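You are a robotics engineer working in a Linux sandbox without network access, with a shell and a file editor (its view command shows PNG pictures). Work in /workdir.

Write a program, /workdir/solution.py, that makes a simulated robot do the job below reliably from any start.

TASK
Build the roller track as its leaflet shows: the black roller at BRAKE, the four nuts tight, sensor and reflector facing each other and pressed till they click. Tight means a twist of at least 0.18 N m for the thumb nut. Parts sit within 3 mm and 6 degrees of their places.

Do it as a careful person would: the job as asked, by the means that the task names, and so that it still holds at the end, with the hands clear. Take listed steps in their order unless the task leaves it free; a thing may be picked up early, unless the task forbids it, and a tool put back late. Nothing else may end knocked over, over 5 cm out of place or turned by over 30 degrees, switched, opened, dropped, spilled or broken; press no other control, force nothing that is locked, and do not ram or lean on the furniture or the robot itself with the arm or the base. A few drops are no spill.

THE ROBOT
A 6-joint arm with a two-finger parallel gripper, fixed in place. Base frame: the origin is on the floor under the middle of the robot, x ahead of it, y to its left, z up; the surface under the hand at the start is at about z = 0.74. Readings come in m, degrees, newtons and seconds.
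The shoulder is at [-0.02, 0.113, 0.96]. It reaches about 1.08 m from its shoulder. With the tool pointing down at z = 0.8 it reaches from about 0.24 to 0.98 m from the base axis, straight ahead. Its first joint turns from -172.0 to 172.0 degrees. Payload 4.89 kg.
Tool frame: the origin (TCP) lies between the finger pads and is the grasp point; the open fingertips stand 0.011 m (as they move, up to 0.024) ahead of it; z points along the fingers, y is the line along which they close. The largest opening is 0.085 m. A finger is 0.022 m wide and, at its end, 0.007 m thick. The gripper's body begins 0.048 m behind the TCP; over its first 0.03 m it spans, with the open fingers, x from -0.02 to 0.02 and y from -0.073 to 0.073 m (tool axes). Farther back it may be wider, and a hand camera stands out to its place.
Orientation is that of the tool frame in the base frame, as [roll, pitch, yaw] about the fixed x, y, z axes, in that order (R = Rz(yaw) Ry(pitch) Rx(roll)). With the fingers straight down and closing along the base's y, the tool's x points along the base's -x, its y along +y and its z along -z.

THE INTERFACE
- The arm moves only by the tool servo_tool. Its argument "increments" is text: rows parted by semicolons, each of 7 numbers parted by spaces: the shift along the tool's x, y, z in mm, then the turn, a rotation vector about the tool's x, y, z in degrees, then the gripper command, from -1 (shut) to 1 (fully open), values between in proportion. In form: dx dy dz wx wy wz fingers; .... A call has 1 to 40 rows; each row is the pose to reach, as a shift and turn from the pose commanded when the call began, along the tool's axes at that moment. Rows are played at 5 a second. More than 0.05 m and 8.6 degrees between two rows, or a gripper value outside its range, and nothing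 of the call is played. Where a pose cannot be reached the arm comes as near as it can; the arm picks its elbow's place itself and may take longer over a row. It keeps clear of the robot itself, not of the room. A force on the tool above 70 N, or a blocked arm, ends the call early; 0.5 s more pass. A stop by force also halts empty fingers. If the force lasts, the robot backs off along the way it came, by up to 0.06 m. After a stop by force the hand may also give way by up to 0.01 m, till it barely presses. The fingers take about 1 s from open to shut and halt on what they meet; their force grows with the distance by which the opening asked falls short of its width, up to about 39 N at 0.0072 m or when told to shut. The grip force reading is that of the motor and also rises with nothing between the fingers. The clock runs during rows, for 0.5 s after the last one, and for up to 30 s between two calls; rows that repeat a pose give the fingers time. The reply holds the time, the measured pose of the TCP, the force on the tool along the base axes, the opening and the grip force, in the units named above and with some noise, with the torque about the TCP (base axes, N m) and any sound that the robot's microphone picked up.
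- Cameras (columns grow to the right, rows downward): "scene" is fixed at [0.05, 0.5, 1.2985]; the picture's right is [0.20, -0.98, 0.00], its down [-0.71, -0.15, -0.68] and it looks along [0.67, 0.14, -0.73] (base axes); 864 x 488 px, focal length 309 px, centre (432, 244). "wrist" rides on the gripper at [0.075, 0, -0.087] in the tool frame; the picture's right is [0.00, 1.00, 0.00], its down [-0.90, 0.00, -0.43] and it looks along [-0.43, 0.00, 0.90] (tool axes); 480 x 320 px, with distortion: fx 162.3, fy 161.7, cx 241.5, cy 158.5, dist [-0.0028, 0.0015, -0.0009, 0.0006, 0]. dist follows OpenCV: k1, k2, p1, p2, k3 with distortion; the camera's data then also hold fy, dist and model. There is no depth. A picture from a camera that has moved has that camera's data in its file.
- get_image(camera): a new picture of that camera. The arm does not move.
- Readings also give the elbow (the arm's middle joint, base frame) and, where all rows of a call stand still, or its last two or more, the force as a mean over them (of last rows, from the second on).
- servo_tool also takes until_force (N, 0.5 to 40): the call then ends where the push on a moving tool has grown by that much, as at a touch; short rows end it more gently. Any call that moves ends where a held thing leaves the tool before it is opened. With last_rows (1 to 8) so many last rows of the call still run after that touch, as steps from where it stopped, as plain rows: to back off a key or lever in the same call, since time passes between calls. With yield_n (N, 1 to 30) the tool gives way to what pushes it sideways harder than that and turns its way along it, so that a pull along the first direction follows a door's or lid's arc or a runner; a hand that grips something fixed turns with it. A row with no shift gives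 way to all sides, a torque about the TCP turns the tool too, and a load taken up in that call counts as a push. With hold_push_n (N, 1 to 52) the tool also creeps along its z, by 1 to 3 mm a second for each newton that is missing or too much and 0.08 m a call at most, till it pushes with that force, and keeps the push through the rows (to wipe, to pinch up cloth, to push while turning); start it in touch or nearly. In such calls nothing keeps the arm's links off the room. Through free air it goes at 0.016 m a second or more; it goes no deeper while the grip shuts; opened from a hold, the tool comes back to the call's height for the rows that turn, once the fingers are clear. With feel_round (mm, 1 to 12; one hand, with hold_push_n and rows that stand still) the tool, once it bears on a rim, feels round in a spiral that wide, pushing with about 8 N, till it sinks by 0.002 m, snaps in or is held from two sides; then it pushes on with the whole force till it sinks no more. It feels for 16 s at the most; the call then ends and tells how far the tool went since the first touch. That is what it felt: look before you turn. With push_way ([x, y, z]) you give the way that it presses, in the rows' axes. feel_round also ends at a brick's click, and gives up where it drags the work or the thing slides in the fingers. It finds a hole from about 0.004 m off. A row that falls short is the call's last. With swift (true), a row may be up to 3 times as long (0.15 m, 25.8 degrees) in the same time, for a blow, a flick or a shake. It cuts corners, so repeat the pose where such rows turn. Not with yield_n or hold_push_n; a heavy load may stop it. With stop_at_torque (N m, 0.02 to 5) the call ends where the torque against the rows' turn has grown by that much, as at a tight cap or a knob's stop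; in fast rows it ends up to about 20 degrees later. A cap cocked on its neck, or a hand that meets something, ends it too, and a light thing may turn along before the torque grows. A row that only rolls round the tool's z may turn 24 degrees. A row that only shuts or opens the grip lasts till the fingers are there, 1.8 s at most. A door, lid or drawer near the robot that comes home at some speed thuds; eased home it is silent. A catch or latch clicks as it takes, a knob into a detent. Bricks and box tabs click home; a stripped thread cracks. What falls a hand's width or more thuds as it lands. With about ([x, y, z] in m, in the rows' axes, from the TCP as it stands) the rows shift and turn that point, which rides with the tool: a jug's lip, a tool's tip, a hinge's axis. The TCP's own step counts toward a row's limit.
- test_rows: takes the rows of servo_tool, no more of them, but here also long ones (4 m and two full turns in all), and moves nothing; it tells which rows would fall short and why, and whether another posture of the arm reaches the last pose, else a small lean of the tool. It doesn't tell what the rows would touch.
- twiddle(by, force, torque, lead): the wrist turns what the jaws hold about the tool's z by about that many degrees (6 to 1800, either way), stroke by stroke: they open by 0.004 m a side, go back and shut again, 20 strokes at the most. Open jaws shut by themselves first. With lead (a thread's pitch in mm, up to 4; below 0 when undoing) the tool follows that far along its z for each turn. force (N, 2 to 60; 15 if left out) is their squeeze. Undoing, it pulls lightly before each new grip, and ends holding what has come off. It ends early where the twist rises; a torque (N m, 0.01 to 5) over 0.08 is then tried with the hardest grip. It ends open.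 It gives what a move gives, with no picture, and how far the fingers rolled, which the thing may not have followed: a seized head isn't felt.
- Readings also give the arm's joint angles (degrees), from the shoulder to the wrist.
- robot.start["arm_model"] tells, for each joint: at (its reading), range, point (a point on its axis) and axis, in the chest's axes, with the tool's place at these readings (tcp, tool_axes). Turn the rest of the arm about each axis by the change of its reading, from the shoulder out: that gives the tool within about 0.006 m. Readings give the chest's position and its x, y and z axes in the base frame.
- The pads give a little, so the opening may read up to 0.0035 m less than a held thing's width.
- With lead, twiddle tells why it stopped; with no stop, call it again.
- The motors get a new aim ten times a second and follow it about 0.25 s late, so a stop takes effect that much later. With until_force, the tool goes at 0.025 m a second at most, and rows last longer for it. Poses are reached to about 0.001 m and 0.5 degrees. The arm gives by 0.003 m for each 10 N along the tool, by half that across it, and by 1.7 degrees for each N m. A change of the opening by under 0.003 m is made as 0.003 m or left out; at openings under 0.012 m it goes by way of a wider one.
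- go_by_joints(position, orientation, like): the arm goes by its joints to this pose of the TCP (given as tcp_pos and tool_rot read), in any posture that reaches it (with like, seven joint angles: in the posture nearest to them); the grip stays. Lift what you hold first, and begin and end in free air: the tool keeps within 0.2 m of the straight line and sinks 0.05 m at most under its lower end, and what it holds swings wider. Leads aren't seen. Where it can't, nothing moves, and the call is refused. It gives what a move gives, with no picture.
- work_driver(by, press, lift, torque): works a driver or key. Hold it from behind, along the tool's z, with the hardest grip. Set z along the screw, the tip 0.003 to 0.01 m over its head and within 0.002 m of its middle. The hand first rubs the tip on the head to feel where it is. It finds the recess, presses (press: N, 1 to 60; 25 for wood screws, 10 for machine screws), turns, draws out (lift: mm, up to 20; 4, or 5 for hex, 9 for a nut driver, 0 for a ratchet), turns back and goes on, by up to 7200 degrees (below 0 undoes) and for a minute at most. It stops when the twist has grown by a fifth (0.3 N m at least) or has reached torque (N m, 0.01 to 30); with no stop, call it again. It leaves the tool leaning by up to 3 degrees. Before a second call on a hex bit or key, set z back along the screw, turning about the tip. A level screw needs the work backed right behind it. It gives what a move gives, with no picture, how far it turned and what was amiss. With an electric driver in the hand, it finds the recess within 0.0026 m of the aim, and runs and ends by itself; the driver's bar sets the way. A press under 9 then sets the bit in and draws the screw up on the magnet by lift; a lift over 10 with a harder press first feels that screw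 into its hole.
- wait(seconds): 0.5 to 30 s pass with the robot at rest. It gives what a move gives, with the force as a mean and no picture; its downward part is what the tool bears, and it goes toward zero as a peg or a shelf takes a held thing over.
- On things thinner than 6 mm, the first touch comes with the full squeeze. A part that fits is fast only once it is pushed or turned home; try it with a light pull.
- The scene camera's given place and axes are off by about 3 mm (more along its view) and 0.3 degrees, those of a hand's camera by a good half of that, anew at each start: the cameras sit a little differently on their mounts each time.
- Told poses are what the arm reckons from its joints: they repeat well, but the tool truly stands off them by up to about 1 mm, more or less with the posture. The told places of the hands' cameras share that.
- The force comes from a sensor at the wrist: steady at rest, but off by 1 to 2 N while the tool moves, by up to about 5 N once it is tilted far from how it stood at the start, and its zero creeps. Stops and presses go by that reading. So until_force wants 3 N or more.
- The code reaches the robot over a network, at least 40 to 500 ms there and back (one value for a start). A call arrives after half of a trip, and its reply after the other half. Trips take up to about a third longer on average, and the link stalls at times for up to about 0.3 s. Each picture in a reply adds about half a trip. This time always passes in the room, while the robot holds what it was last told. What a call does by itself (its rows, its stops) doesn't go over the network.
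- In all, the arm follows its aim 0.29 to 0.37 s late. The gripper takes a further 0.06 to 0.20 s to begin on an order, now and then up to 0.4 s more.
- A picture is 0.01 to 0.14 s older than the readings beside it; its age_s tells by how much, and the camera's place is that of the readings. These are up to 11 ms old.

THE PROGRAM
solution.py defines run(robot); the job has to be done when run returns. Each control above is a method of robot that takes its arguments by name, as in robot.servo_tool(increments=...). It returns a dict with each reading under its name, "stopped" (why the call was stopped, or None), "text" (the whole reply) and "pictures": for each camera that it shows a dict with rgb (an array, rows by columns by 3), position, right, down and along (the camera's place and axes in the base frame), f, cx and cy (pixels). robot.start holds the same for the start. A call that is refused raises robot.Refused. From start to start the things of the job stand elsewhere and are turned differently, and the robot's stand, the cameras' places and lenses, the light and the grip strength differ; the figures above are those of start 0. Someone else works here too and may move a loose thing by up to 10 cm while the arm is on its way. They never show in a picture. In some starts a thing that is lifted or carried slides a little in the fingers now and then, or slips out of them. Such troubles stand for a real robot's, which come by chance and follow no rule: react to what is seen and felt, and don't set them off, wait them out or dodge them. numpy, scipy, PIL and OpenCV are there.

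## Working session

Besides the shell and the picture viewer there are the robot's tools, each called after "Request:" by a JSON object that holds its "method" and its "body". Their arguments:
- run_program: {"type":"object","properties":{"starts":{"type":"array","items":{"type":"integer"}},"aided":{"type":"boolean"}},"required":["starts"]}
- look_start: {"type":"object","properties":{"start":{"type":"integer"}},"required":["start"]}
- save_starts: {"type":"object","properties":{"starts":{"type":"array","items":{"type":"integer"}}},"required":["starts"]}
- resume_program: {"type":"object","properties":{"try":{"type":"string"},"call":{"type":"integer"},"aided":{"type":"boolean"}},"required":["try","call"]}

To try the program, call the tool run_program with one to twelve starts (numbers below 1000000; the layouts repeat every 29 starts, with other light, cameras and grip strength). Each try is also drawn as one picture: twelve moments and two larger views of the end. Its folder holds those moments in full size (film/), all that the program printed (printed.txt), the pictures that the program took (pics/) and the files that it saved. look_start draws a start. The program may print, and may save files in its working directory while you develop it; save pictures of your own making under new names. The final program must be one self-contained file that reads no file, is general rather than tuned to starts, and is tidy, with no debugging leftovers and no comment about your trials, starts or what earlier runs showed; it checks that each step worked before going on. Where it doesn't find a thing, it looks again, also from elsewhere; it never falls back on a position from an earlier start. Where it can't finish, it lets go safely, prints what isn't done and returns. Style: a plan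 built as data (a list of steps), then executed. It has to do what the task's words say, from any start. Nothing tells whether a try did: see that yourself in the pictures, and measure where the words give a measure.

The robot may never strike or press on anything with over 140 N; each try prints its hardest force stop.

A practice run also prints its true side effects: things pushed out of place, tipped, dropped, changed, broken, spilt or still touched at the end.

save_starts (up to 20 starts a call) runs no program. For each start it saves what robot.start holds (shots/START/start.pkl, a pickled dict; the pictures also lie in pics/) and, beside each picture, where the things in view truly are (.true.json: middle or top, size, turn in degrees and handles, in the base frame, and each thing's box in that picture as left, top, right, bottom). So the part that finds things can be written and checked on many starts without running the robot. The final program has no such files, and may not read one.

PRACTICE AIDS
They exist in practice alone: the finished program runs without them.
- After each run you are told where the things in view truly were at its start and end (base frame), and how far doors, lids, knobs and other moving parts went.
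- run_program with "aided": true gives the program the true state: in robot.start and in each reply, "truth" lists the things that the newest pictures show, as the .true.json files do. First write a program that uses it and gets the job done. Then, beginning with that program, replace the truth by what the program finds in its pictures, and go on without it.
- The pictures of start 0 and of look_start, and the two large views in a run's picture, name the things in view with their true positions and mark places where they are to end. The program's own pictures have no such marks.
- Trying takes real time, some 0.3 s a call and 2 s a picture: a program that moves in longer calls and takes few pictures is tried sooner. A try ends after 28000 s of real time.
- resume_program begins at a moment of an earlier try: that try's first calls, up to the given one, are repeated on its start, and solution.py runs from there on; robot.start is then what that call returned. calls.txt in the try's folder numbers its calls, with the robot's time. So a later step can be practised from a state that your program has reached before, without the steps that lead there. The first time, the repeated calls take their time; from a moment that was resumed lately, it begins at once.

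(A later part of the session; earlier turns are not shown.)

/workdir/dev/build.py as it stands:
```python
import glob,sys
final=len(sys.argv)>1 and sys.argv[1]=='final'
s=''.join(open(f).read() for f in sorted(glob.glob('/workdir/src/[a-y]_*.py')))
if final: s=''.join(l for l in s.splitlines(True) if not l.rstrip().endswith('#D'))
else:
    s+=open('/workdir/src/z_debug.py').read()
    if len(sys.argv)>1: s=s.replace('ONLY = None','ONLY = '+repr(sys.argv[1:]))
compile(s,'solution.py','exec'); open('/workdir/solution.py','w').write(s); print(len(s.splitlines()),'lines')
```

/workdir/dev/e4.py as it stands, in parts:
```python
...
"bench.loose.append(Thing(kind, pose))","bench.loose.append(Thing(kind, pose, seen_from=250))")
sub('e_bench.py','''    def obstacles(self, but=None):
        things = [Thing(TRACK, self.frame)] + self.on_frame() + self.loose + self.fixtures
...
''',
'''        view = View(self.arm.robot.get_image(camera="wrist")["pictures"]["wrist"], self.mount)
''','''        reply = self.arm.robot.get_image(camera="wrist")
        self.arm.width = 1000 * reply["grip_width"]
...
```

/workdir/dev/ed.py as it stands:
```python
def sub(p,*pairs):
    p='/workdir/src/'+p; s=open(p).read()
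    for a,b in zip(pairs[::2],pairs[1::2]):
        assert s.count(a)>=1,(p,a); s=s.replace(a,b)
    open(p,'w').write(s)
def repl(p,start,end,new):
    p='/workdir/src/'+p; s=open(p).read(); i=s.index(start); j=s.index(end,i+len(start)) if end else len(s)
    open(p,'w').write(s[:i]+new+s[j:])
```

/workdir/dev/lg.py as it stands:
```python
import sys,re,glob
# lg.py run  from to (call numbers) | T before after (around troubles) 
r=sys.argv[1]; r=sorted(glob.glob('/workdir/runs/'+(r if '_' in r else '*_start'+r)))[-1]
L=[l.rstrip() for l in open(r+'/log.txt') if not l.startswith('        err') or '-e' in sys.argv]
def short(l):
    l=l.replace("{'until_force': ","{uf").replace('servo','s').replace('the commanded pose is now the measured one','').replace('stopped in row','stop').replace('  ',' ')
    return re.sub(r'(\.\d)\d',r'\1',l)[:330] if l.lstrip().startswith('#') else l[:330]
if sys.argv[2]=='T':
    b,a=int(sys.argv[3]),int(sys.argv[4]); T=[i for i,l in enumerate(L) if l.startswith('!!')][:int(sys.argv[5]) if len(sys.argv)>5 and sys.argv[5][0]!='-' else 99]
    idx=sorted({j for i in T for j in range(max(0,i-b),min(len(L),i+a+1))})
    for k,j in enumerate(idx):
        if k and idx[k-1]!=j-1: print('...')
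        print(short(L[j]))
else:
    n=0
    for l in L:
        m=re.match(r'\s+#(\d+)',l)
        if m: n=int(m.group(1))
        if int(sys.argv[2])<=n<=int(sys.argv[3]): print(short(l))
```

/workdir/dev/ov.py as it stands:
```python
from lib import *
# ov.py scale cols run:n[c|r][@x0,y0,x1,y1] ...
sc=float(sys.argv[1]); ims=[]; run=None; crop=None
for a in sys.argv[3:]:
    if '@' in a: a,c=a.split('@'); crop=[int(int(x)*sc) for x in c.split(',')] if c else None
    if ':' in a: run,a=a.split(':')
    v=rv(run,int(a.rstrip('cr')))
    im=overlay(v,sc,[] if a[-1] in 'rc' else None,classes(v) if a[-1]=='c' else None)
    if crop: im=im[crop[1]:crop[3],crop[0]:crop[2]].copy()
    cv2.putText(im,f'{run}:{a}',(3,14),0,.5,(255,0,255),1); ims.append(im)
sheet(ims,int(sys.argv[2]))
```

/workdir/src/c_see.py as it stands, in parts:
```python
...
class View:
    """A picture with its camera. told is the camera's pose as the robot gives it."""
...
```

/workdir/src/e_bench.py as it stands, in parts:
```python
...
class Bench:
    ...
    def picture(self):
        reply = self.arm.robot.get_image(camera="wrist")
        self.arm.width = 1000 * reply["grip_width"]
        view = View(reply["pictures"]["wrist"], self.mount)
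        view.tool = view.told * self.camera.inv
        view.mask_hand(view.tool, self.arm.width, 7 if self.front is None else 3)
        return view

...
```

Request:
{"method": "run_program", "body": {"starts": [6,7,8,9], "aided": true}}

```text
start 6: the program ran to its end; ended at 2 s after 2 calls; force stops 0; side effects: none; picture: runs/012_start6/film.png
truly, at the start (base frame, m): track frame middle [0.558, 0.537, 0.784], turned -39.0 degrees; black brake roller middle [0.364, 0.831, 0.761], turned -61.0 degrees; blue roller middle [0.307, 0.936, 0.761], turned -61.0 degrees; blue roller middle [0.335, 0.884, 0.761], turned -61.0 degrees; blue roller middle [0.393, 0.778, 0.761], turned -61.0 degrees; blue roller middle [0.778, 0.362, 0.761], turned -67.0 degrees; blue roller middle [0.801, 0.307, 0.761], turned -67.0 degrees; blue roller middle [0.824, 0.251, 0.761], turned -67.0 degrees; guide rail middle [0.432, 0.31, 0.748], turned -40.0 degrees; guide rail middle [0.419, 0.454, 0.748], turned -43.0 degrees; end stop middle [0.702, 0.123, 0.758], turned 134.0 degrees; thumb nut middle [0.247, 0.549, 0.747], turned 121.0 degrees; thumb nut middle [0.891, 0.149, 0.747], turned 135.0 degrees; thumb nut middle [0.306, 0.49, 0.747], turned 173.0 degrees; thumb nut middle [0.669, 0.173, 0.747], turned 11.0 degrees; light sensor middle [0.656, 0.298, 0.751], turned 72.0 degrees
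truly, at the end (base frame, m): track frame middle [0.558, 0.537, 0.784], turned -39.0 degrees; black brake roller middle [0.364, 0.831, 0.761], turned -61.0 degrees; blue roller middle [0.307, 0.936, 0.761], turned -61.0 degrees; blue roller middle [0.335, 0.884, 0.761], turned -61.0 degrees; blue roller middle [0.393, 0.778, 0.761], turned -61.0 degrees; blue roller middle [0.778, 0.362, 0.761], turned -67.0 degrees; blue roller middle [0.801, 0.307, 0.761], turned -67.0 degrees; blue roller middle [0.824, 0.251, 0.761], turned -67.0 degrees; guide rail middle [0.432, 0.31, 0.748], turned -40.0 degrees; guide rail middle [0.419, 0.454, 0.748], turned -43.0 degrees; end stop middle [0.702, 0.123, 0.758], turned 134.0 degrees; thumb nut middle [0.247, 0.549, 0.747], turned 121.0 degrees; thumb nut middle [0.891, 0.149, 0.747], turned 135.0 degrees; thumb nut middle [0.306, 0.49, 0.747], turned 173.0 degrees; thumb nut middle [0.669, 0.173, 0.747], turned 11.0 degrees; light sensor middle [0.656, 0.298, 0.751], turned 72.0 degrees
 "solution.py", line 1350, in run
    try: _run(Spy(robot))
         ~~~~^^^^^^^^^^^^
  File "solution.py", line 1278, in run
    action(builder, *arguments)
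    ~~~~~~^^^^^^^^^^^^^^^^^^^^^
  File "solution.py", line 940, in find_frame
    view = bench.picture()
  File "solution.py", line 1319, in g
    t = time.process_time(); r = f(self, *a, **k); DBG["dt"] = time.process_time() - t
                                 ~^^^^^^^^^^^^^^^
  File "solution.py", line 796, in picture
    self.arm.width = 1000 * reply["grip_width"]
                            ~~~~~^^^^^^^^^^^^^^
KeyError: 'grip_width'

start 7: the program ran to its end; ended at 3 s after 2 calls; force stops 0; side effects: none; picture: runs/012_start7/film.png
truly, at the start (base frame, m): track frame middle [0.536, 0.656, 0.784], turned -49.0 degrees; black brake roller middle [0.19, 0.805, 0.761], turned -67.0 degrees; blue roller middle [0.143, 0.915, 0.761], turned -67.0 degrees; blue roller middle [0.166, 0.86, 0.761], turned -67.0 degrees; blue roller middle [0.213, 0.749, 0.761], turned -67.0 degrees; blue roller middle [0.711, 0.456, 0.761], turned -43.0 degrees; blue roller middle [0.755, 0.415, 0.761], turned -43.0 degrees; blue roller middle [0.799, 0.373, 0.761], turned -43.0 degrees; guide rail middle [0.319, 0.523, 0.748], turned 137.0 degrees; guide rail middle [0.426, 0.525, 0.748], turned -44.0 degrees; end stop middle [0.737, 0.242, 0.758], turned -79.0 degrees; thumb nut middle [0.111, 0.665, 0.747], turned -148.0 degrees; thumb nut middle [0.604, 0.337, 0.747], turned -131.0 degrees; thumb nut middle [0.287, 0.693, 0.747], turned -118.0 degrees; thumb nut middle [0.634, 0.226, 0.747], turned 24.0 degrees; light sensor middle [0.556, 0.368, 0.751], turned 113.0 degrees
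truly, at the end (base frame, m): track frame middle [0.536, 0.656, 0.784], turned -49.0 degrees; black brake roller middle [0.19, 0.805, 0.761], turned -67.0 degrees; blue roller middle [0.143, 0.915, 0.761], turned -67.0 degrees; blue roller middle [0.166, 0.86, 0.761], turned -67.0 degrees; blue roller middle [0.213, 0.749, 0.761], turned -67.0 degrees; blue roller middle [0.711, 0.456, 0.761], turned -43.0 degrees; blue roller middle [0.755, 0.415, 0.761], turned -43.0 degrees; blue roller middle [0.799, 0.373, 0.761], turned -43.0 degrees; guide rail middle [0.319, 0.523, 0.748], turned 137.0 degrees; guide rail middle [0.426, 0.525, 0.748], turned -44.0 degrees; end stop middle [0.737, 0.242, 0.758], turned -79.0 degrees; thumb nut middle [0.111, 0.665, 0.747], turned -148.0 degrees; thumb nut middle [0.604, 0.337, 0.747], turned -131.0 degrees; thumb nut middle [0.287, 0.693, 0.747], turned -118.0 degrees; thumb nut middle [0.634, 0.226, 0.747], turned 24.0 degrees; light sensor middle [0.556, 0.368, 0.751], turned 113.0 degrees
 "solution.py", line 1350, in run
    try: _run(Spy(robot))
         ~~~~^^^^^^^^^^^^
  File "solution.py", line 1278, in run
    action(builder, *arguments)
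    ~~~~~~^^^^^^^^^^^^^^^^^^^^^
  File "solution.py", line 940, in find_frame
    view = bench.picture()
  File "solution.py", line 1319, in g
    t = time.process_time(); r = f(self, *a, **k); DBG["dt"] = time.process_time() - t
                                 ~^^^^^^^^^^^^^^^
  File "solution.py", line 796, in picture
    self.arm.width = 1000 * reply["grip_width"]
                            ~~~~~^^^^^^^^^^^^^^
KeyError: 'grip_width'

start 8: the program ran to its end; ended at 4 s after 2 calls; force stops 0; side effects: none; picture: runs/012_start8/film.png
truly, at the start (base frame, m): track frame middle [0.676, 0.582, 0.784], turned -44.0 degrees; black brake roller middle [0.417, 0.774, 0.761], turned -37.0 degrees; blue roller middle [0.321, 0.845, 0.761], turned -37.0 degrees; blue roller middle [0.369, 0.809, 0.761], turned -37.0 degrees; blue roller middle [0.466, 0.738, 0.761], turned -37.0 degrees; blue roller middle [0.923, 0.46, 0.761], turned -31.0 degrees; blue roller middle [0.974, 0.429, 0.761], turned -31.0 degrees; blue roller middle [1.026, 0.397, 0.761], turned -31.0 degrees; guide rail middle [0.585, 0.346, 0.748], turned -56.0 degrees; guide rail middle [0.428, 0.413, 0.748], turned -45.0 degrees; end stop middle [0.763, 0.153, 0.758], turned 47.0 degrees; thumb nut middle [0.418, 0.498, 0.747], turned 5.0 degrees; thumb nut middle [0.849, 0.1, 0.747], turned -151.0 degrees; thumb nut middle [0.487, 0.577, 0.747], turned -35.0 degrees; thumb nut middle [0.881, 0.213, 0.747], turned -56.0 degrees; light sensor middle [0.764, 0.326, 0.751], turned -50.0 degrees
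truly, at the end (base frame, m): track frame middle [0.676, 0.582, 0.784], turned -44.0 degrees; black brake roller middle [0.417, 0.774, 0.761], turned -37.0 degrees; blue roller middle [0.321, 0.845, 0.761], turned -37.0 degrees; blue roller middle [0.369, 0.809, 0.761], turned -37.0 degrees; blue roller middle [0.466, 0.738, 0.761], turned -37.0 degrees; blue roller middle [0.923, 0.46, 0.761], turned -31.0 degrees; blue roller middle [0.974, 0.429, 0.761], turned -31.0 degrees; blue roller middle [1.026, 0.397, 0.761], turned -31.0 degrees; guide rail middle [0.585, 0.346, 0.748], turned -56.0 degrees; guide rail middle [0.428, 0.413, 0.748], turned -45.0 degrees; end stop middle [0.763, 0.153, 0.758], turned 47.0 degrees; thumb nut middle [0.418, 0.498, 0.747], turned 5.0 degrees; thumb nut middle [0.849, 0.1, 0.747], turned -151.0 degrees; thumb nut middle [0.487, 0.577, 0.747], turned -35.0 degrees; thumb nut middle [0.881, 0.213, 0.747], turned -56.0 degrees; light sensor middle [0.764, 0.326, 0.751], turned -50.0 degrees
 "solution.py", line 1350, in run
    try: _run(Spy(robot))
         ~~~~^^^^^^^^^^^^
  File "solution.py", line 1278, in run
    action(builder, *arguments)
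    ~~~~~~^^^^^^^^^^^^^^^^^^^^^
  File "solution.py", line 940, in find_frame
    view = bench.picture()
  File "solution.py", line 1319, in g
    t = time.process_time(); r = f(self, *a, **k); DBG["dt"] = time.process_time() - t
                                 ~^^^^^^^^^^^^^^^
  File "solution.py", line 796, in picture
    self.arm.width = 1000 * reply["grip_width"]
                            ~~~~~^^^^^^^^^^^^^^
KeyError: 'grip_width'

start 9: the program ran to its end; ended at 2 s after 2 calls; force stops 0; side effects: none; picture: runs/012_start9/film.png
truly, at the start (base frame, m): track frame middle [0.548, 0.56, 0.784], turned -46.0 degrees; black brake roller middle [0.282, 0.753, 0.761], turned -62.0 degrees; blue roller middle [0.225, 0.859, 0.761], turned -62.0 degrees; blue roller middle [0.254, 0.806, 0.761], turned -62.0 degrees; blue roller middle [0.311, 0.701, 0.761], turned -62.0 degrees; blue roller middle [0.741, 0.359, 0.761], turned -44.0 degrees; blue roller middle [0.784, 0.317, 0.761], turned -44.0 degrees; blue roller middle [0.827, 0.275, 0.761], turned -44.0 degrees; guide rail middle [0.408, 0.324, 0.748], turned 134.0 degrees; guide rail middle [0.512, 0.334, 0.748], turned 134.0 degrees; end stop middle [0.58, 0.198, 0.758], turned 34.0 degrees; thumb nut middle [0.243, 0.513, 0.747], turned -110.0 degrees; thumb nut middle [0.682, 0.144, 0.747], turned -111.0 degrees; thumb nut middle [0.376, 0.528, 0.747], turned 61.0 degrees; thumb nut middle [0.781, 0.151, 0.747], turned 171.0 degrees; light sensor middle [0.622, 0.304, 0.751], turned 55.0 degrees
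truly, at the end (base frame, m): track frame middle [0.548, 0.56, 0.784], turned -46.0 degrees; black brake roller middle [0.282, 0.753, 0.761], turned -62.0 degrees; blue roller middle [0.225, 0.859, 0.761], turned -62.0 degrees; blue roller middle [0.254, 0.806, 0.761], turned -62.0 degrees; blue roller middle [0.311, 0.701, 0.761], turned -62.0 degrees; blue roller middle [0.741, 0.359, 0.761], turned -44.0 degrees; blue roller middle [0.784, 0.317, 0.761], turned -44.0 degrees; blue roller middle [0.827, 0.275, 0.761], turned -44.0 degrees; guide rail middle [0.408, 0.324, 0.748], turned 134.0 degrees; guide rail middle [0.512, 0.334, 0.748], turned 134.0 degrees; end stop middle [0.58, 0.198, 0.758], turned 34.0 degrees; thumb nut middle [0.243, 0.513, 0.747], turned -110.0 degrees; thumb nut middle [0.682, 0.144, 0.747], turned -111.0 degrees; thumb nut middle [0.376, 0.528, 0.747], turned 61.0 degrees; thumb nut middle [0.781, 0.151, 0.747], turned 171.0 degrees; light sensor middle [0.622, 0.304, 0.751], turned 55.0 degrees
 "solution.py", line 1350, in run
    try: _run(Spy(robot))
         ~~~~^^^^^^^^^^^^
  File "solution.py", line 1278, in run
    action(builder, *arguments)
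    ~~~~~~^^^^^^^^^^^^^^^^^^^^^
  File "solution.py", line 940, in find_frame
    view = bench.picture()
  File "solution.py", line 1319, in g
    t = time.process_time(); r = f(self, *a, **k); DBG["dt"] = time.process_time() - t
                                 ~^^^^^^^^^^^^^^^
  File "solution.py", line 796, in picture
    self.arm.width = 1000 * reply["grip_width"]
                            ~~~~~^^^^^^^^^^^^^^
KeyError: 'grip_width'
```

```bash
cd /workdir/dev && python3 - <<'E'
from ed import *
sub('e_bench.py','''        reply = self.arm.robot.get_image(camera="wrist")
        self.arm.width = 1000 * reply["grip_width"]
        view = View(reply["pictures"]["wrist"], self.mount)
''','''        view = View(self.arm.robot.get_image(camera="wrist")["pictures"]["wrist"], self.mount)
''')
E
python3 build.py reflector sensor
```

```text
1350 lines
```

Request:
{"method": "run_program", "body": {"starts": [6,7,8], "aided": true}}

```text
start 6: the program ran to its end; ended at 596 s after 261 calls; force stops 0; side effects: none; picture: runs/013_start6/film.png
truly, at the start (base frame, m): track frame middle [0.558, 0.537, 0.784], turned -39.0 degrees; black brake roller middle [0.364, 0.831, 0.761], turned -61.0 degrees; blue roller middle [0.307, 0.936, 0.761], turned -61.0 degrees; blue roller middle [0.335, 0.884, 0.761], turned -61.0 degrees; blue roller middle [0.393, 0.778, 0.761], turned -61.0 degrees; blue roller middle [0.778, 0.362, 0.761], turned -67.0 degrees; blue roller middle [0.801, 0.307, 0.761], turned -67.0 degrees; blue roller middle [0.824, 0.251, 0.761], turned -67.0 degrees; guide rail middle [0.432, 0.31, 0.748], turned -40.0 degrees; guide rail middle [0.419, 0.454, 0.748], turned -43.0 degrees; end stop middle [0.702, 0.123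, 0.758], turned 134.0 degrees; thumb nut middle [0.247, 0.549, 0.747], turned 121.0 degrees; thumb nut middle [0.891, 0.149, 0.747], turned 135.0 degrees; thumb nut middle [0.306, 0.49, 0.747], turned 173.0 degrees; thumb nut middle [0.669, 0.173, 0.747], turned 11.0 degrees; light sensor middle [0.656, 0.298, 0.751], turned 72.0 degrees
truly, at the end (base frame, m): track frame middle [0.558, 0.537, 0.784], turned -39.0 degrees; black brake roller middle [0.364, 0.831, 0.761], turned -61.0 degrees; blue roller middle [0.307, 0.936, 0.761], turned -61.0 degrees; blue roller middle [0.335, 0.884, 0.761], turned -61.0 degrees; blue roller middle [0.393, 0.778, 0.761], turned -61.0 degrees; blue roller middle [0.778, 0.362, 0.761], turned -67.0 degrees; blue roller middle [0.801, 0.307, 0.761], turned -67.0 degrees; blue roller middle [0.824, 0.251, 0.761], turned -67.0 degrees; guide rail middle [0.432, 0.31, 0.748], turned -40.0 degrees; guide rail middle [0.419, 0.454, 0.748], turned -43.0 degrees; end stop middle [0.702, 0.123, 0.758], turned 134.0 degrees; thumb nut middle [0.247, 0.549, 0.747], turned 121.0 degrees; thumb nut middle [0.891, 0.149, 0.747], turned 135.0 degrees; thumb nut middle [0.306, 0.49, 0.747], turned 173.0 degrees; thumb nut middle [0.669, 0.173, 0.747], turned 11.0 degrees; light sensor middle [0.656, 0.298, 0.751], turned 72.0 degrees
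reflector: the arm didn't get where it was sent
reflector: no reflector is to be seen
reflector: no reflector is to be seen
reflector: no reflector is to be seen
reflector: no reflector is to be seen
Not done: reflector, sensor, clear the hand

start 7: the program ran to its end; ended at 693 s after 281 calls; force stops 0; side effects: none; picture: runs/013_start7/film.png
truly, at the start (base frame, m): track frame middle [0.536, 0.656, 0.784], turned -49.0 degrees; black brake roller middle [0.19, 0.805, 0.761], turned -67.0 degrees; blue roller middle [0.143, 0.915, 0.761], turned -67.0 degrees; blue roller middle [0.166, 0.86, 0.761], turned -67.0 degrees; blue roller middle [0.213, 0.749, 0.761], turned -67.0 degrees; blue roller middle [0.711, 0.456, 0.761], turned -43.0 degrees; blue roller middle [0.755, 0.415, 0.761], turned -43.0 degrees; blue roller middle [0.799, 0.373, 0.761], turned -43.0 degrees; guide rail middle [0.319, 0.523, 0.748], turned 137.0 degrees; guide rail middle [0.426, 0.525, 0.748], turned -44.0 degrees; end stop middle [0.737, 0.242, 0.758], turned -79.0 degrees; thumb nut middle [0.111, 0.665, 0.747], turned -148.0 degrees; thumb nut middle [0.604, 0.337, 0.747], turned -131.0 degrees; thumb nut middle [0.287, 0.693, 0.747], turned -118.0 degrees; thumb nut middle [0.634, 0.226, 0.747], turned 24.0 degrees; light sensor middle [0.556, 0.368, 0.751], turned 113.0 degrees
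truly, at the end (base frame, m): track frame middle [0.536, 0.656, 0.784], turned -49.0 degrees; black brake roller middle [0.19, 0.805, 0.761], turned -67.0 degrees; blue roller middle [0.143, 0.915, 0.761], turned -67.0 degrees; blue roller middle [0.166, 0.86, 0.761], turned -67.0 degrees; blue roller middle [0.213, 0.749, 0.761], turned -67.0 degrees; blue roller middle [0.711, 0.456, 0.761], turned -43.0 degrees; blue roller middle [0.755, 0.415, 0.761], turned -43.0 degrees; blue roller middle [0.799, 0.373, 0.761], turned -43.0 degrees; guide rail middle [0.319, 0.523, 0.748], turned 137.0 degrees; guide rail middle [0.426, 0.525, 0.748], turned -44.0 degrees; end stop middle [0.737, 0.242, 0.758], turned -79.0 degrees; thumb nut middle [0.111, 0.665, 0.747], turned -148.0 degrees; thumb nut middle [0.604, 0.337, 0.747], turned -131.0 degrees; thumb nut middle [0.287, 0.693, 0.747], turned -118.0 degrees; thumb nut middle [0.634, 0.226, 0.747], turned 24.0 degrees; light sensor middle [0.556, 0.368, 0.751], turned 113.0 degrees
reflector: the arm didn't get where it was sent
reflector: no reflector is to be seen
reflector: no reflector is to be seen
reflector: no reflector is to be seen
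reflector: no reflector is to be seen
Not done: reflector, sensor, clear the hand

start 8: the program ran to its end; ended at 142 s after 60 calls; force stops 0; side effects: none; picture: runs/013_start8/film.png
truly, at the start (base frame, m): track frame middle [0.676, 0.582, 0.784], turned -44.0 degrees; black brake roller middle [0.417, 0.774, 0.761], turned -37.0 degrees; blue roller middle [0.321, 0.845, 0.761], turned -37.0 degrees; blue roller middle [0.369, 0.809, 0.761], turned -37.0 degrees; blue roller middle [0.466, 0.738, 0.761], turned -37.0 degrees; blue roller middle [0.923, 0.46, 0.761], turned -31.0 degrees; blue roller middle [0.974, 0.429, 0.761], turned -31.0 degrees; blue roller middle [1.026, 0.397, 0.761], turned -31.0 degrees; guide rail middle [0.585, 0.346, 0.748], turned -56.0 degrees; guide rail middle [0.428, 0.413, 0.748], turned -45.0 degrees; end stop middle [0.763, 0.153, 0.758], turned 47.0 degrees; thumb nut middle [0.418, 0.498, 0.747], turned 5.0 degrees; thumb nut middle [0.849, 0.1, 0.747], turned -151.0 degrees; thumb nut middle [0.487, 0.577, 0.747], turned -35.0 degrees; thumb nut middle [0.881, 0.213, 0.747], turned -56.0 degrees; light sensor middle [0.764, 0.326, 0.751], turned -50.0 degrees
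truly, at the end (base frame, m): track frame middle [0.652, 0.559, 0.784], turned -44.0 degrees; black brake roller middle [0.417, 0.774, 0.761], turned -37.0 degrees; blue roller middle [0.321, 0.845, 0.761], turned -37.0 degrees; blue roller middle [0.369, 0.809, 0.761], turned -37.0 degrees; blue roller middle [0.466, 0.738, 0.761], turned -37.0 degrees; blue roller middle [0.923, 0.46, 0.761], turned -31.0 degrees; blue roller middle [0.974, 0.429, 0.761], turned -31.0 degrees; blue roller middle [1.026, 0.397, 0.761], turned -31.0 degrees; guide rail middle [0.585, 0.346, 0.748], turned -56.0 degrees; guide rail middle [0.428, 0.413, 0.748], turned -45.0 degrees; end stop middle [0.763, 0.153, 0.758], turned 47.0 degrees; thumb nut middle [0.418, 0.498, 0.747], turned 5.0 degrees; thumb nut middle [0.849, 0.1, 0.747], turned -151.0 degrees; thumb nut middle [0.487, 0.577, 0.747], turned -35.0 degrees; thumb nut middle [0.881, 0.213, 0.747], turned -56.0 degrees; light sensor middle [0.764, 0.326, 0.751], turned -50.0 degrees
reflector: the reflector can't be got at
reflector: the reflector can't be got at
reflector: the reflector can't be got at
reflector: the reflector can't be got at
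reflector: the reflector can't be got at
Not done: reflector, sensor, clear the hand
```

```bash
cd /workdir/dev; python3 lg.py 013_start6 17 40 | cut -c1-420; python3 lg.py 013_start8 30 45 | cut -c1-250
```

```text
  #17 t33 s 17 p [-326.7 -124.0 305.9] F [0.6 0.4 1. ] w 85.1
  #18 picture
 observe 0.3s 9 new: blue roller[-280  87  19]0.93(0.85, 0.97, 1.0) blue roller[-391 135  18]0.96(0.87, 1.0, 1.0) blue roller[-449 152  18]0.77(0.83, 0.9, 0.78) black roller[-336 109  18]0.96(0.88, 1.0, 1.0) guide rail[ 51 -257  8]0.69(0.83, 0.79, 0.75) guide rail[ -57 -152  8]0.94(0.87, 0.98, 1.0) thumb nut[-168 -194  7]0.89(0.
  #19 t37 s 13 p [3.0 -121.6 306.0] F [ 0.1 -0.2 0.9] w 85.1
  #20 picture
 observe 0.4s 16 new: blue roller[390 -56 15]0.93(0.85, 0.97, 1.0) blue roller[337 -27 16]0.94(0.83, 0.99, 1.0) blue roller[281  1 18]0.92(0.83, 0.96, 1.0) thumb nut[ 312 -215  7]0.88(0.65, 1.0, 1.0) thumb nut[-169 -194  7]0.88(0.63, 1.0, 1.0) thumb nut[500 -96  7]0.90(0.7, 1.0, 1.0) end stop[ 369 -233  18]0.99(0.96, 1.0, 1.0) r
  #21 t42 s 13 p [333.1 -123.5 305.5] F [0.3 0.1 1.1] w 85.1
  #22 picture
 observe 0.2s 16 new: gone:
 draw_frame_near
== mount reflector
 study
  #23 t46 s 12 p [281.7 -150.1 97.0] F [-1.3 0.1 -0.5] w 70.3
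  #24 picture
 observe 0.2s 16 new: reflector[ 294 -121  22]0.75(0.82, 0.79, 0.88) gone:
 study
  #25 t48 s 4 p [289.4 -148.9 96.6] F [-1.5 0.5 -0.7] w 70.3
  #26 picture
 observe 0.1s 16 new: gone:
 attitudes [(18, [0, 0, 1]), (-99, [0, 0, -1])]
  #27 t54 s 22 p [325.9 -118.2 96.8] F [-0.2 0.7 1.3] w 70.3
  #28 picture
 observe 0.1s 16 new: gone:
 attitudes [(2, [0, 0, 1]), (-168, [0, 0, -1])]
 route 0.0s reflector [ 295. -122.  22.] [(2, -72, 0.0), (0, -17, 0.0)]
 take
  #29 t59 s 15 p [298.9 -124.6 115.8] F [-0.4 -0.1 0.6] w 36.4
  #30 picture
 observe 0.2s 16 new: gone:
  #31 t61 s 4 p [297.6 -124.3 91.4] F [-0.6 0.1 0.6] w 36.4
  #32 t64 s {uf6} 10 p [297.0 -123.4 58.1] F [-0.4 0.5 0.5] w 36.4
  #33 t66 s {uf6} 7 p [297.3 -122.5 46.0] F [-0.7 0.3 0.6] w 36.4
  #34 t68 s 1 p [297.2 -122.5 46.0] F [-1.  0.4 0.6] w 22.1
  #35 t70 s 8 p [297.3 -124.2 96.7] F [-0.4 0.6 0.2] w 22.1
  #36 picture
 held 0.88 0.8 [0.65 1.09 -0.03 -0.00 -1.30 0.03]
 insert reflector
  #37 t74 s 14 p [60.6 86.3 136.3] F [-0.2 0.6 0.5] w 22.1
  #38 picture
 held 0.93 0.82 [0.27 0.09 -0.25 0.00 -0.38 -0.01]
 frame 0.79 [557.75 537.33 -38.63]
  #39 t76 s 4 p [62.9 86.9 128.0] F [-0.6 0.6 0.4] w 22.1
  #40 t78 s 3 p [61.7 87.7 124.9] F [-0.3 0.5 0.3] w 22.1
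  #30 picture
 observe 0.1s 15 new: reflector[339 -51  9]0.80(0.73, 0.83, 1.0) gone:
 study
  #31 t73 s 2 p [331.5 -48.5 83.6] F [ 0.4 -0.7 -0.2] w 70.7
  #32 picture
 observe 0.1s 15 new: gone:
 attitudes [(23, [0, -1, 0]), (-17, [-1, 0, 0])]
  #33 t80 s 23 p [360.5 -36.5 84.9] F [-0.7 -0.8 0.2] w 70.7
  #34 picture
 observe 0.1s 15 new: gone:
 attitudes [(-43, [0, -1, 0]), (-85, [-1, 0, 0])]
 route 0.0s reflector [338. -53. 11.] None
 free_spot
  #35 t86 s 20 p [1.7 -186.2 270.0] F [0.4 0.5 0.1] w 70.7
  #36 picture
 observe 0.2s 15 new: thumb nut[-128 -238  8]0.86(0.57, 1.0, 1.0) thumb nut[ 457 -223  8]0.74(0.53, 0.84, 1.0) thumb nut[ 401 -120  8]0.73(0.56, 0.81, 1.0) gone: thumb nut[-127 -238  8]0.85(0.55, 1.0, 1.0) thumb nut[ 458 -223  8]1.00(0.57, 0.78, 1.0)
 route 2.7s reflector [338. -53. 11.] None
!! TROUBLE the reflector can't be got at
 recover
  #37 t91 s 1 p [1.8 -186.1 270.0] F [0.5 0.3 0.1] w 76.8
  #38 t94 s 10 p [2.1 -168.2 337.5] F [0.2 0.1 0. ] w 76.8
  #39 t97 s 8 p [-2.1 -234.3 211.4] F [-0.5 -0.3 0.1] w 85.1
  #40 picture
 observe 0.1s 16 new: guide rail[ -62 -292  8]0.97(0.92, 1.0, 1.0) thumb nut[-128 -239  8]0.86(0.57, 1.0, 1.0) gone: thumb nut[-128 -238  8]0.86(0.57, 1.0, 1.0)
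== mount reflector
 route 0.0s reflector [338. -53. 11.] None
 free_spot
  #41 t100 s 6 p [0.9 -186.0 269.1] F [ 0.4 -0.1 0. ] w 85.1
  #42 picture
 observe 0.2s 15 new: thumb nut[-128 -238  8]0.86(0.58, 1.0, 1.0) thumb nut[ 401 -120  8]0.66(0.56, 0.7, 1.0) gone: thumb nut[ 457 -223  8]0.74(0.53, 0.84, 1.0) thumb nut[ 401 -120  8]0.73(0.56, 0.81, 1.0) thumb nut[-128 -239  8]0.86(0.57, 1.0, 1.0)
 route 2.7s reflector [338. -53. 11.] None
!! TROUBLE the reflector can't be got at
 recover
  #43 t105 s 1 p [1.0 -186.0 269.1] F [ 0.4 -0.1 0. ] w 85.1
  #44 t108 s 10 p [1.2 -167.6 336.9] F [0.4 0.1 0.2] w 85.1
  #45 t110 s 8 p [-2.7 -233.2 211.6] F [0.1 0.4 0.4] w 85.1
```

```bash
cd /workdir/dev && python3 lg.py 013_start6 40 56 | cut -c1-300; python3 lg.py 013_start7 T 14 0 1 | cut -c1-300; rm -f c.png; python3 ov.py 1.6 2 013_start8:22 32 34 36
```

```text
  #40 t78 s 3 p [61.7 87.7 124.9] F [-0.3 0.5 0.3] w 22.1
  #41 t79 s 2 p [62.0 87.9 122.9] F [-0.2 0.5 0.8] w 22.1
  #42 t82 s {uf6} 11 p [62.2 87.3 109.2] F [-1.3 -0.6 0.6] w 22.1
 aim [62.17 87.61 105.39]
  #43 t85 s {'hold_push_n': 10} 10 p [62.2 87.1 107.1] F [-1.4 -2.4 9.7] w 22.1
  #44 t88 s {'hold_push_n': 15} 10 p [61.7 86.5 105.9] F [-3.4 -9.2 13.9] w 22.1 heard: snap
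  #45 t91 s {'hold_push_n': 20} 10 p [61.7 86.5 105.9] F [-3.2 -9. 19.4] w 22.1
  #46 t94 s {'hold_push_n': 25} 10 p [61.7 86.5 105.9] F [ -3.3 -10.2 24.1] w 22.1
  #47 t96 s {'hold_push_n': 30} 10 p [61.8 87.1 102.6] F [-2.7 -6.7 28.1] w 22.1
  #48 t99 s {'hold_push_n': 35} 10 p [61.9 88.0 98.2] F [-3.8 -6.1 34.3] w 22.1
  #49 t102 s {'hold_push_n': 40} 10 p [61.9 88.0 98.0] F [-4.4 -7.3 38.6] w 22.1
  #50 t105 s {'hold_push_n': 45} 10 p [62.0 87.9 97.5] F [-3. -2.8 28.4] w 22.1
  #51 t108 s {'hold_push_n': 45} 10 p [62.0 88.4 83.8] F [-4.2 -6. 44.9] w 22.1
  #52 t110 s 1 p [62.0 88.2 83.9] F [-0.6 0.4 0.5] w 28.0
  #53 t113 s 9 p [61.8 88.5 129.3] F [-0.2 1.  0.3] w 28.0
!! TROUBLE the arm didn't get where it was sent
 recover
  #54 t114 s 1 p [61.8 88.5 129.2] F [-0.1 0.7 0.2] w 33.9
  #55 t117 s 10 p [62.6 89.5 199.7] F [-0.4 0.5 0.5] w 33.9
  #56 t120 s 5 p [54.3 23.0 210.8] F [-0.5 0.3 0.3] w 84.8
  #61 t160 s {'hold_push_n': 12, 'feel_round': 3, 'push_way': [-0.09197442399689672, 0.034900081304802466, 0.998096209021795]} 5 p [60.3 87.6 106.8] F [-0. -1.4 3.7] w 22.1 the tool went since the first touch: [0.005, 0.012, 0.002]|stop 5: it sank and bears again, or is held from two sides; 
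  #62 t161 s {uf6} 3 p [60.5 87.4 108.9] F [ 0.6 -0.8 0. ] w 22.1
 aim [61.26 85.93 106.29]
  #63 t164 s {'hold_push_n': 10} 10 p [60.5 87.5 106.6] F [ 0.1 -2.6 9.3] w 22.1
  #64 t167 s {'hold_push_n': 15} 10 p [60.4 87.4 106.4] F [-0.1 -3.2 13.8] w 22.1
  #65 t170 s {'hold_push_n': 20} 10 p [60.8 86.8 105.0] F [ 3.3 -10.7 19.9] w 22.1 heard: snap
  #66 t173 s {'hold_push_n': 25} 10 p [60.9 86.7 105.0] F [ 3.2 -10.1 25.9] w 22.1
  #67 t176 s {'hold_push_n': 30} 10 p [60.8 86.7 104.9] F [ 3. -6.9 30. ] w 22.1
  #68 t179 s {'hold_push_n': 35} 10 p [60.8 86.7 104.9] F [ 0.8 -7.3 34. ] w 22.1
  #69 t182 s {'hold_push_n': 40} 10 p [60.9 86.9 103.4] F [ 0.7 -8.8 39.6] w 22.1
  #70 t185 s {'hold_push_n': 45} 10 p [60.9 87.4 98.1] F [ 0.9 -8.3 45.8] w 22.1
  #71 t188 s {'hold_push_n': 45} 10 p [60.9 87.5 98.0] F [ 0.8 -8.3 45.4] w 22.1
  #72 t191 s 1 p [60.9 87.4 98.0] F [-0.2 -0.5 -0.1] w 27.5
  #73 t194 s 9 p [60.3 89.2 141.5] F [ 0.9 -1.  0. ] w 27.5
!! TROUBLE the arm didn't get where it was sentTraceback (most recent call last):
  File "/workdir/dev/ov.py", line 7, in <module>
    v=rv(run,int(a.rstrip('cr')))
  File "/workdir/dev/lib.py", line 35, in rv
    r=rundir(r); d=pickle.load(open(f'{r}/v{n:03d}.pkl','rb'))
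                               ~~~~^^^^^^^^^^^^^^^^^^^^^^^^^^
FileNotFoundError: [Errno 2] No such file or directory: '/workdir/runs/013_start8/v022.pkl'
```

View /workdir/dev/c.png

```text
The path /workdir/dev/c.png does not exist. Please provide a valid path.
```

```bash
cd /workdir/dev && python3 lg.py 013_start6 52 56 -e | cut -c1-300; python3 lg.py 013_start7 52 62 -e | cut -c1-200; rm -f c.png; python3 ov.py 1.6 2 013_start8:32 34 36 40
```

```text
  #52 t110 s 1 p [62.0 88.2 83.9] F [-0.6 0.4 0.5] w 28.0
  #53 t113 s 9 p [61.8 88.5 129.3] F [-0.2 1.  0.3] w 28.0
    err [-0.14 0.17 24.60 -0.00 1.10 -0.00]
!! TROUBLE the arm didn't get where it was sent
 recover
  #54 t114 s 1 p [61.8 88.5 129.2] F [-0.1 0.7 0.2] w 33.9
  #55 t117 s 10 p [62.6 89.5 199.7] F [-0.4 0.5 0.5] w 33.9
    err [0.74 -0.75 -0.50 0.00 0.00 0.00]
  #56 t120 s 5 p [54.3 23.0 210.8] F [-0.5 0.3 0.3] w 84.8
    err [0.12 0.12 -0.08 -0.10 0.30 -0.08]
  #52 t136 s 1 p [-218.5 -220.0 45.2] F [ 0.3 -0.7 0.5] w 22.1
  #53 t139 s 8 p [-217.9 -220.2 95.8] F [ 0.2 -0.3 -0.1] w 22.1
    err [-0.18 -0.26 -0.30 -0.23 -0.02 0.07]
  #54 picture
 held 1.0 0.81 [-0.74 0.24 0.44 0.00 -1.54 -0.04]
 insert reflector
  #55 t144 s 19 p [59.8 86.9 135.8] F [-0.4 -0.3 0.2] w 22.1
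    err [-1.01 1.38 0.30 0.20 -0.14 -0.06]
  #56 picture
 held 0.95 0.86 [-0.06 0.02 0.14 0.00 -0.19 -0.04]
 frame 0.7 [536.80 655.68 -49.24]
  #57 t147 s 4 p [61.0 86.5 129.4] F [-0.1 0.3 -0.2] w 22.1
    err [-0.58 0.19 -0.15 0.20 0.17 -0.02]
  #58 t149 s 3 p [61.5 85.4 125.5] F [-0.3 -0.3 0.2] w 22.1
    err [0.51 -0.31 0.28 -0.30 0.07 -0.02]
  #59 t150 s 2 p [60.7 86.4 123.2] F [-0.5 0. -0.6] w 22.1
    err [-0.56 0.48 0.05 -0.30 0.07 -0.02]
  #60 t152 s {uf6} 10 p [61.1 86.3 116.2] F [-0.7 0.4 0.1] w 22.1 stop 8: touch
    err [-0.18 0.11 -6.44 0.20 -0.63 -0.02]
  #61 t160 s {'hold_push_n': 12, 'feel_round': 3, 'push_way': [-0.09197442399689672, 0.034900081304802466, 0.998096209021795]} 5 p [60.3 87.6 106.8] F [-0. -1.4 3.7] w 22.1 the tool went since the fir
  #62 t161 s {uf6} 3 p [60.5 87.4 108.9] F [ 0.6 -0.8 0. ] w 22.1
    err [0.16 -0.22 0.88 0.00 0.00 0.00]
 aim [61.26 85.93 106.29]
```

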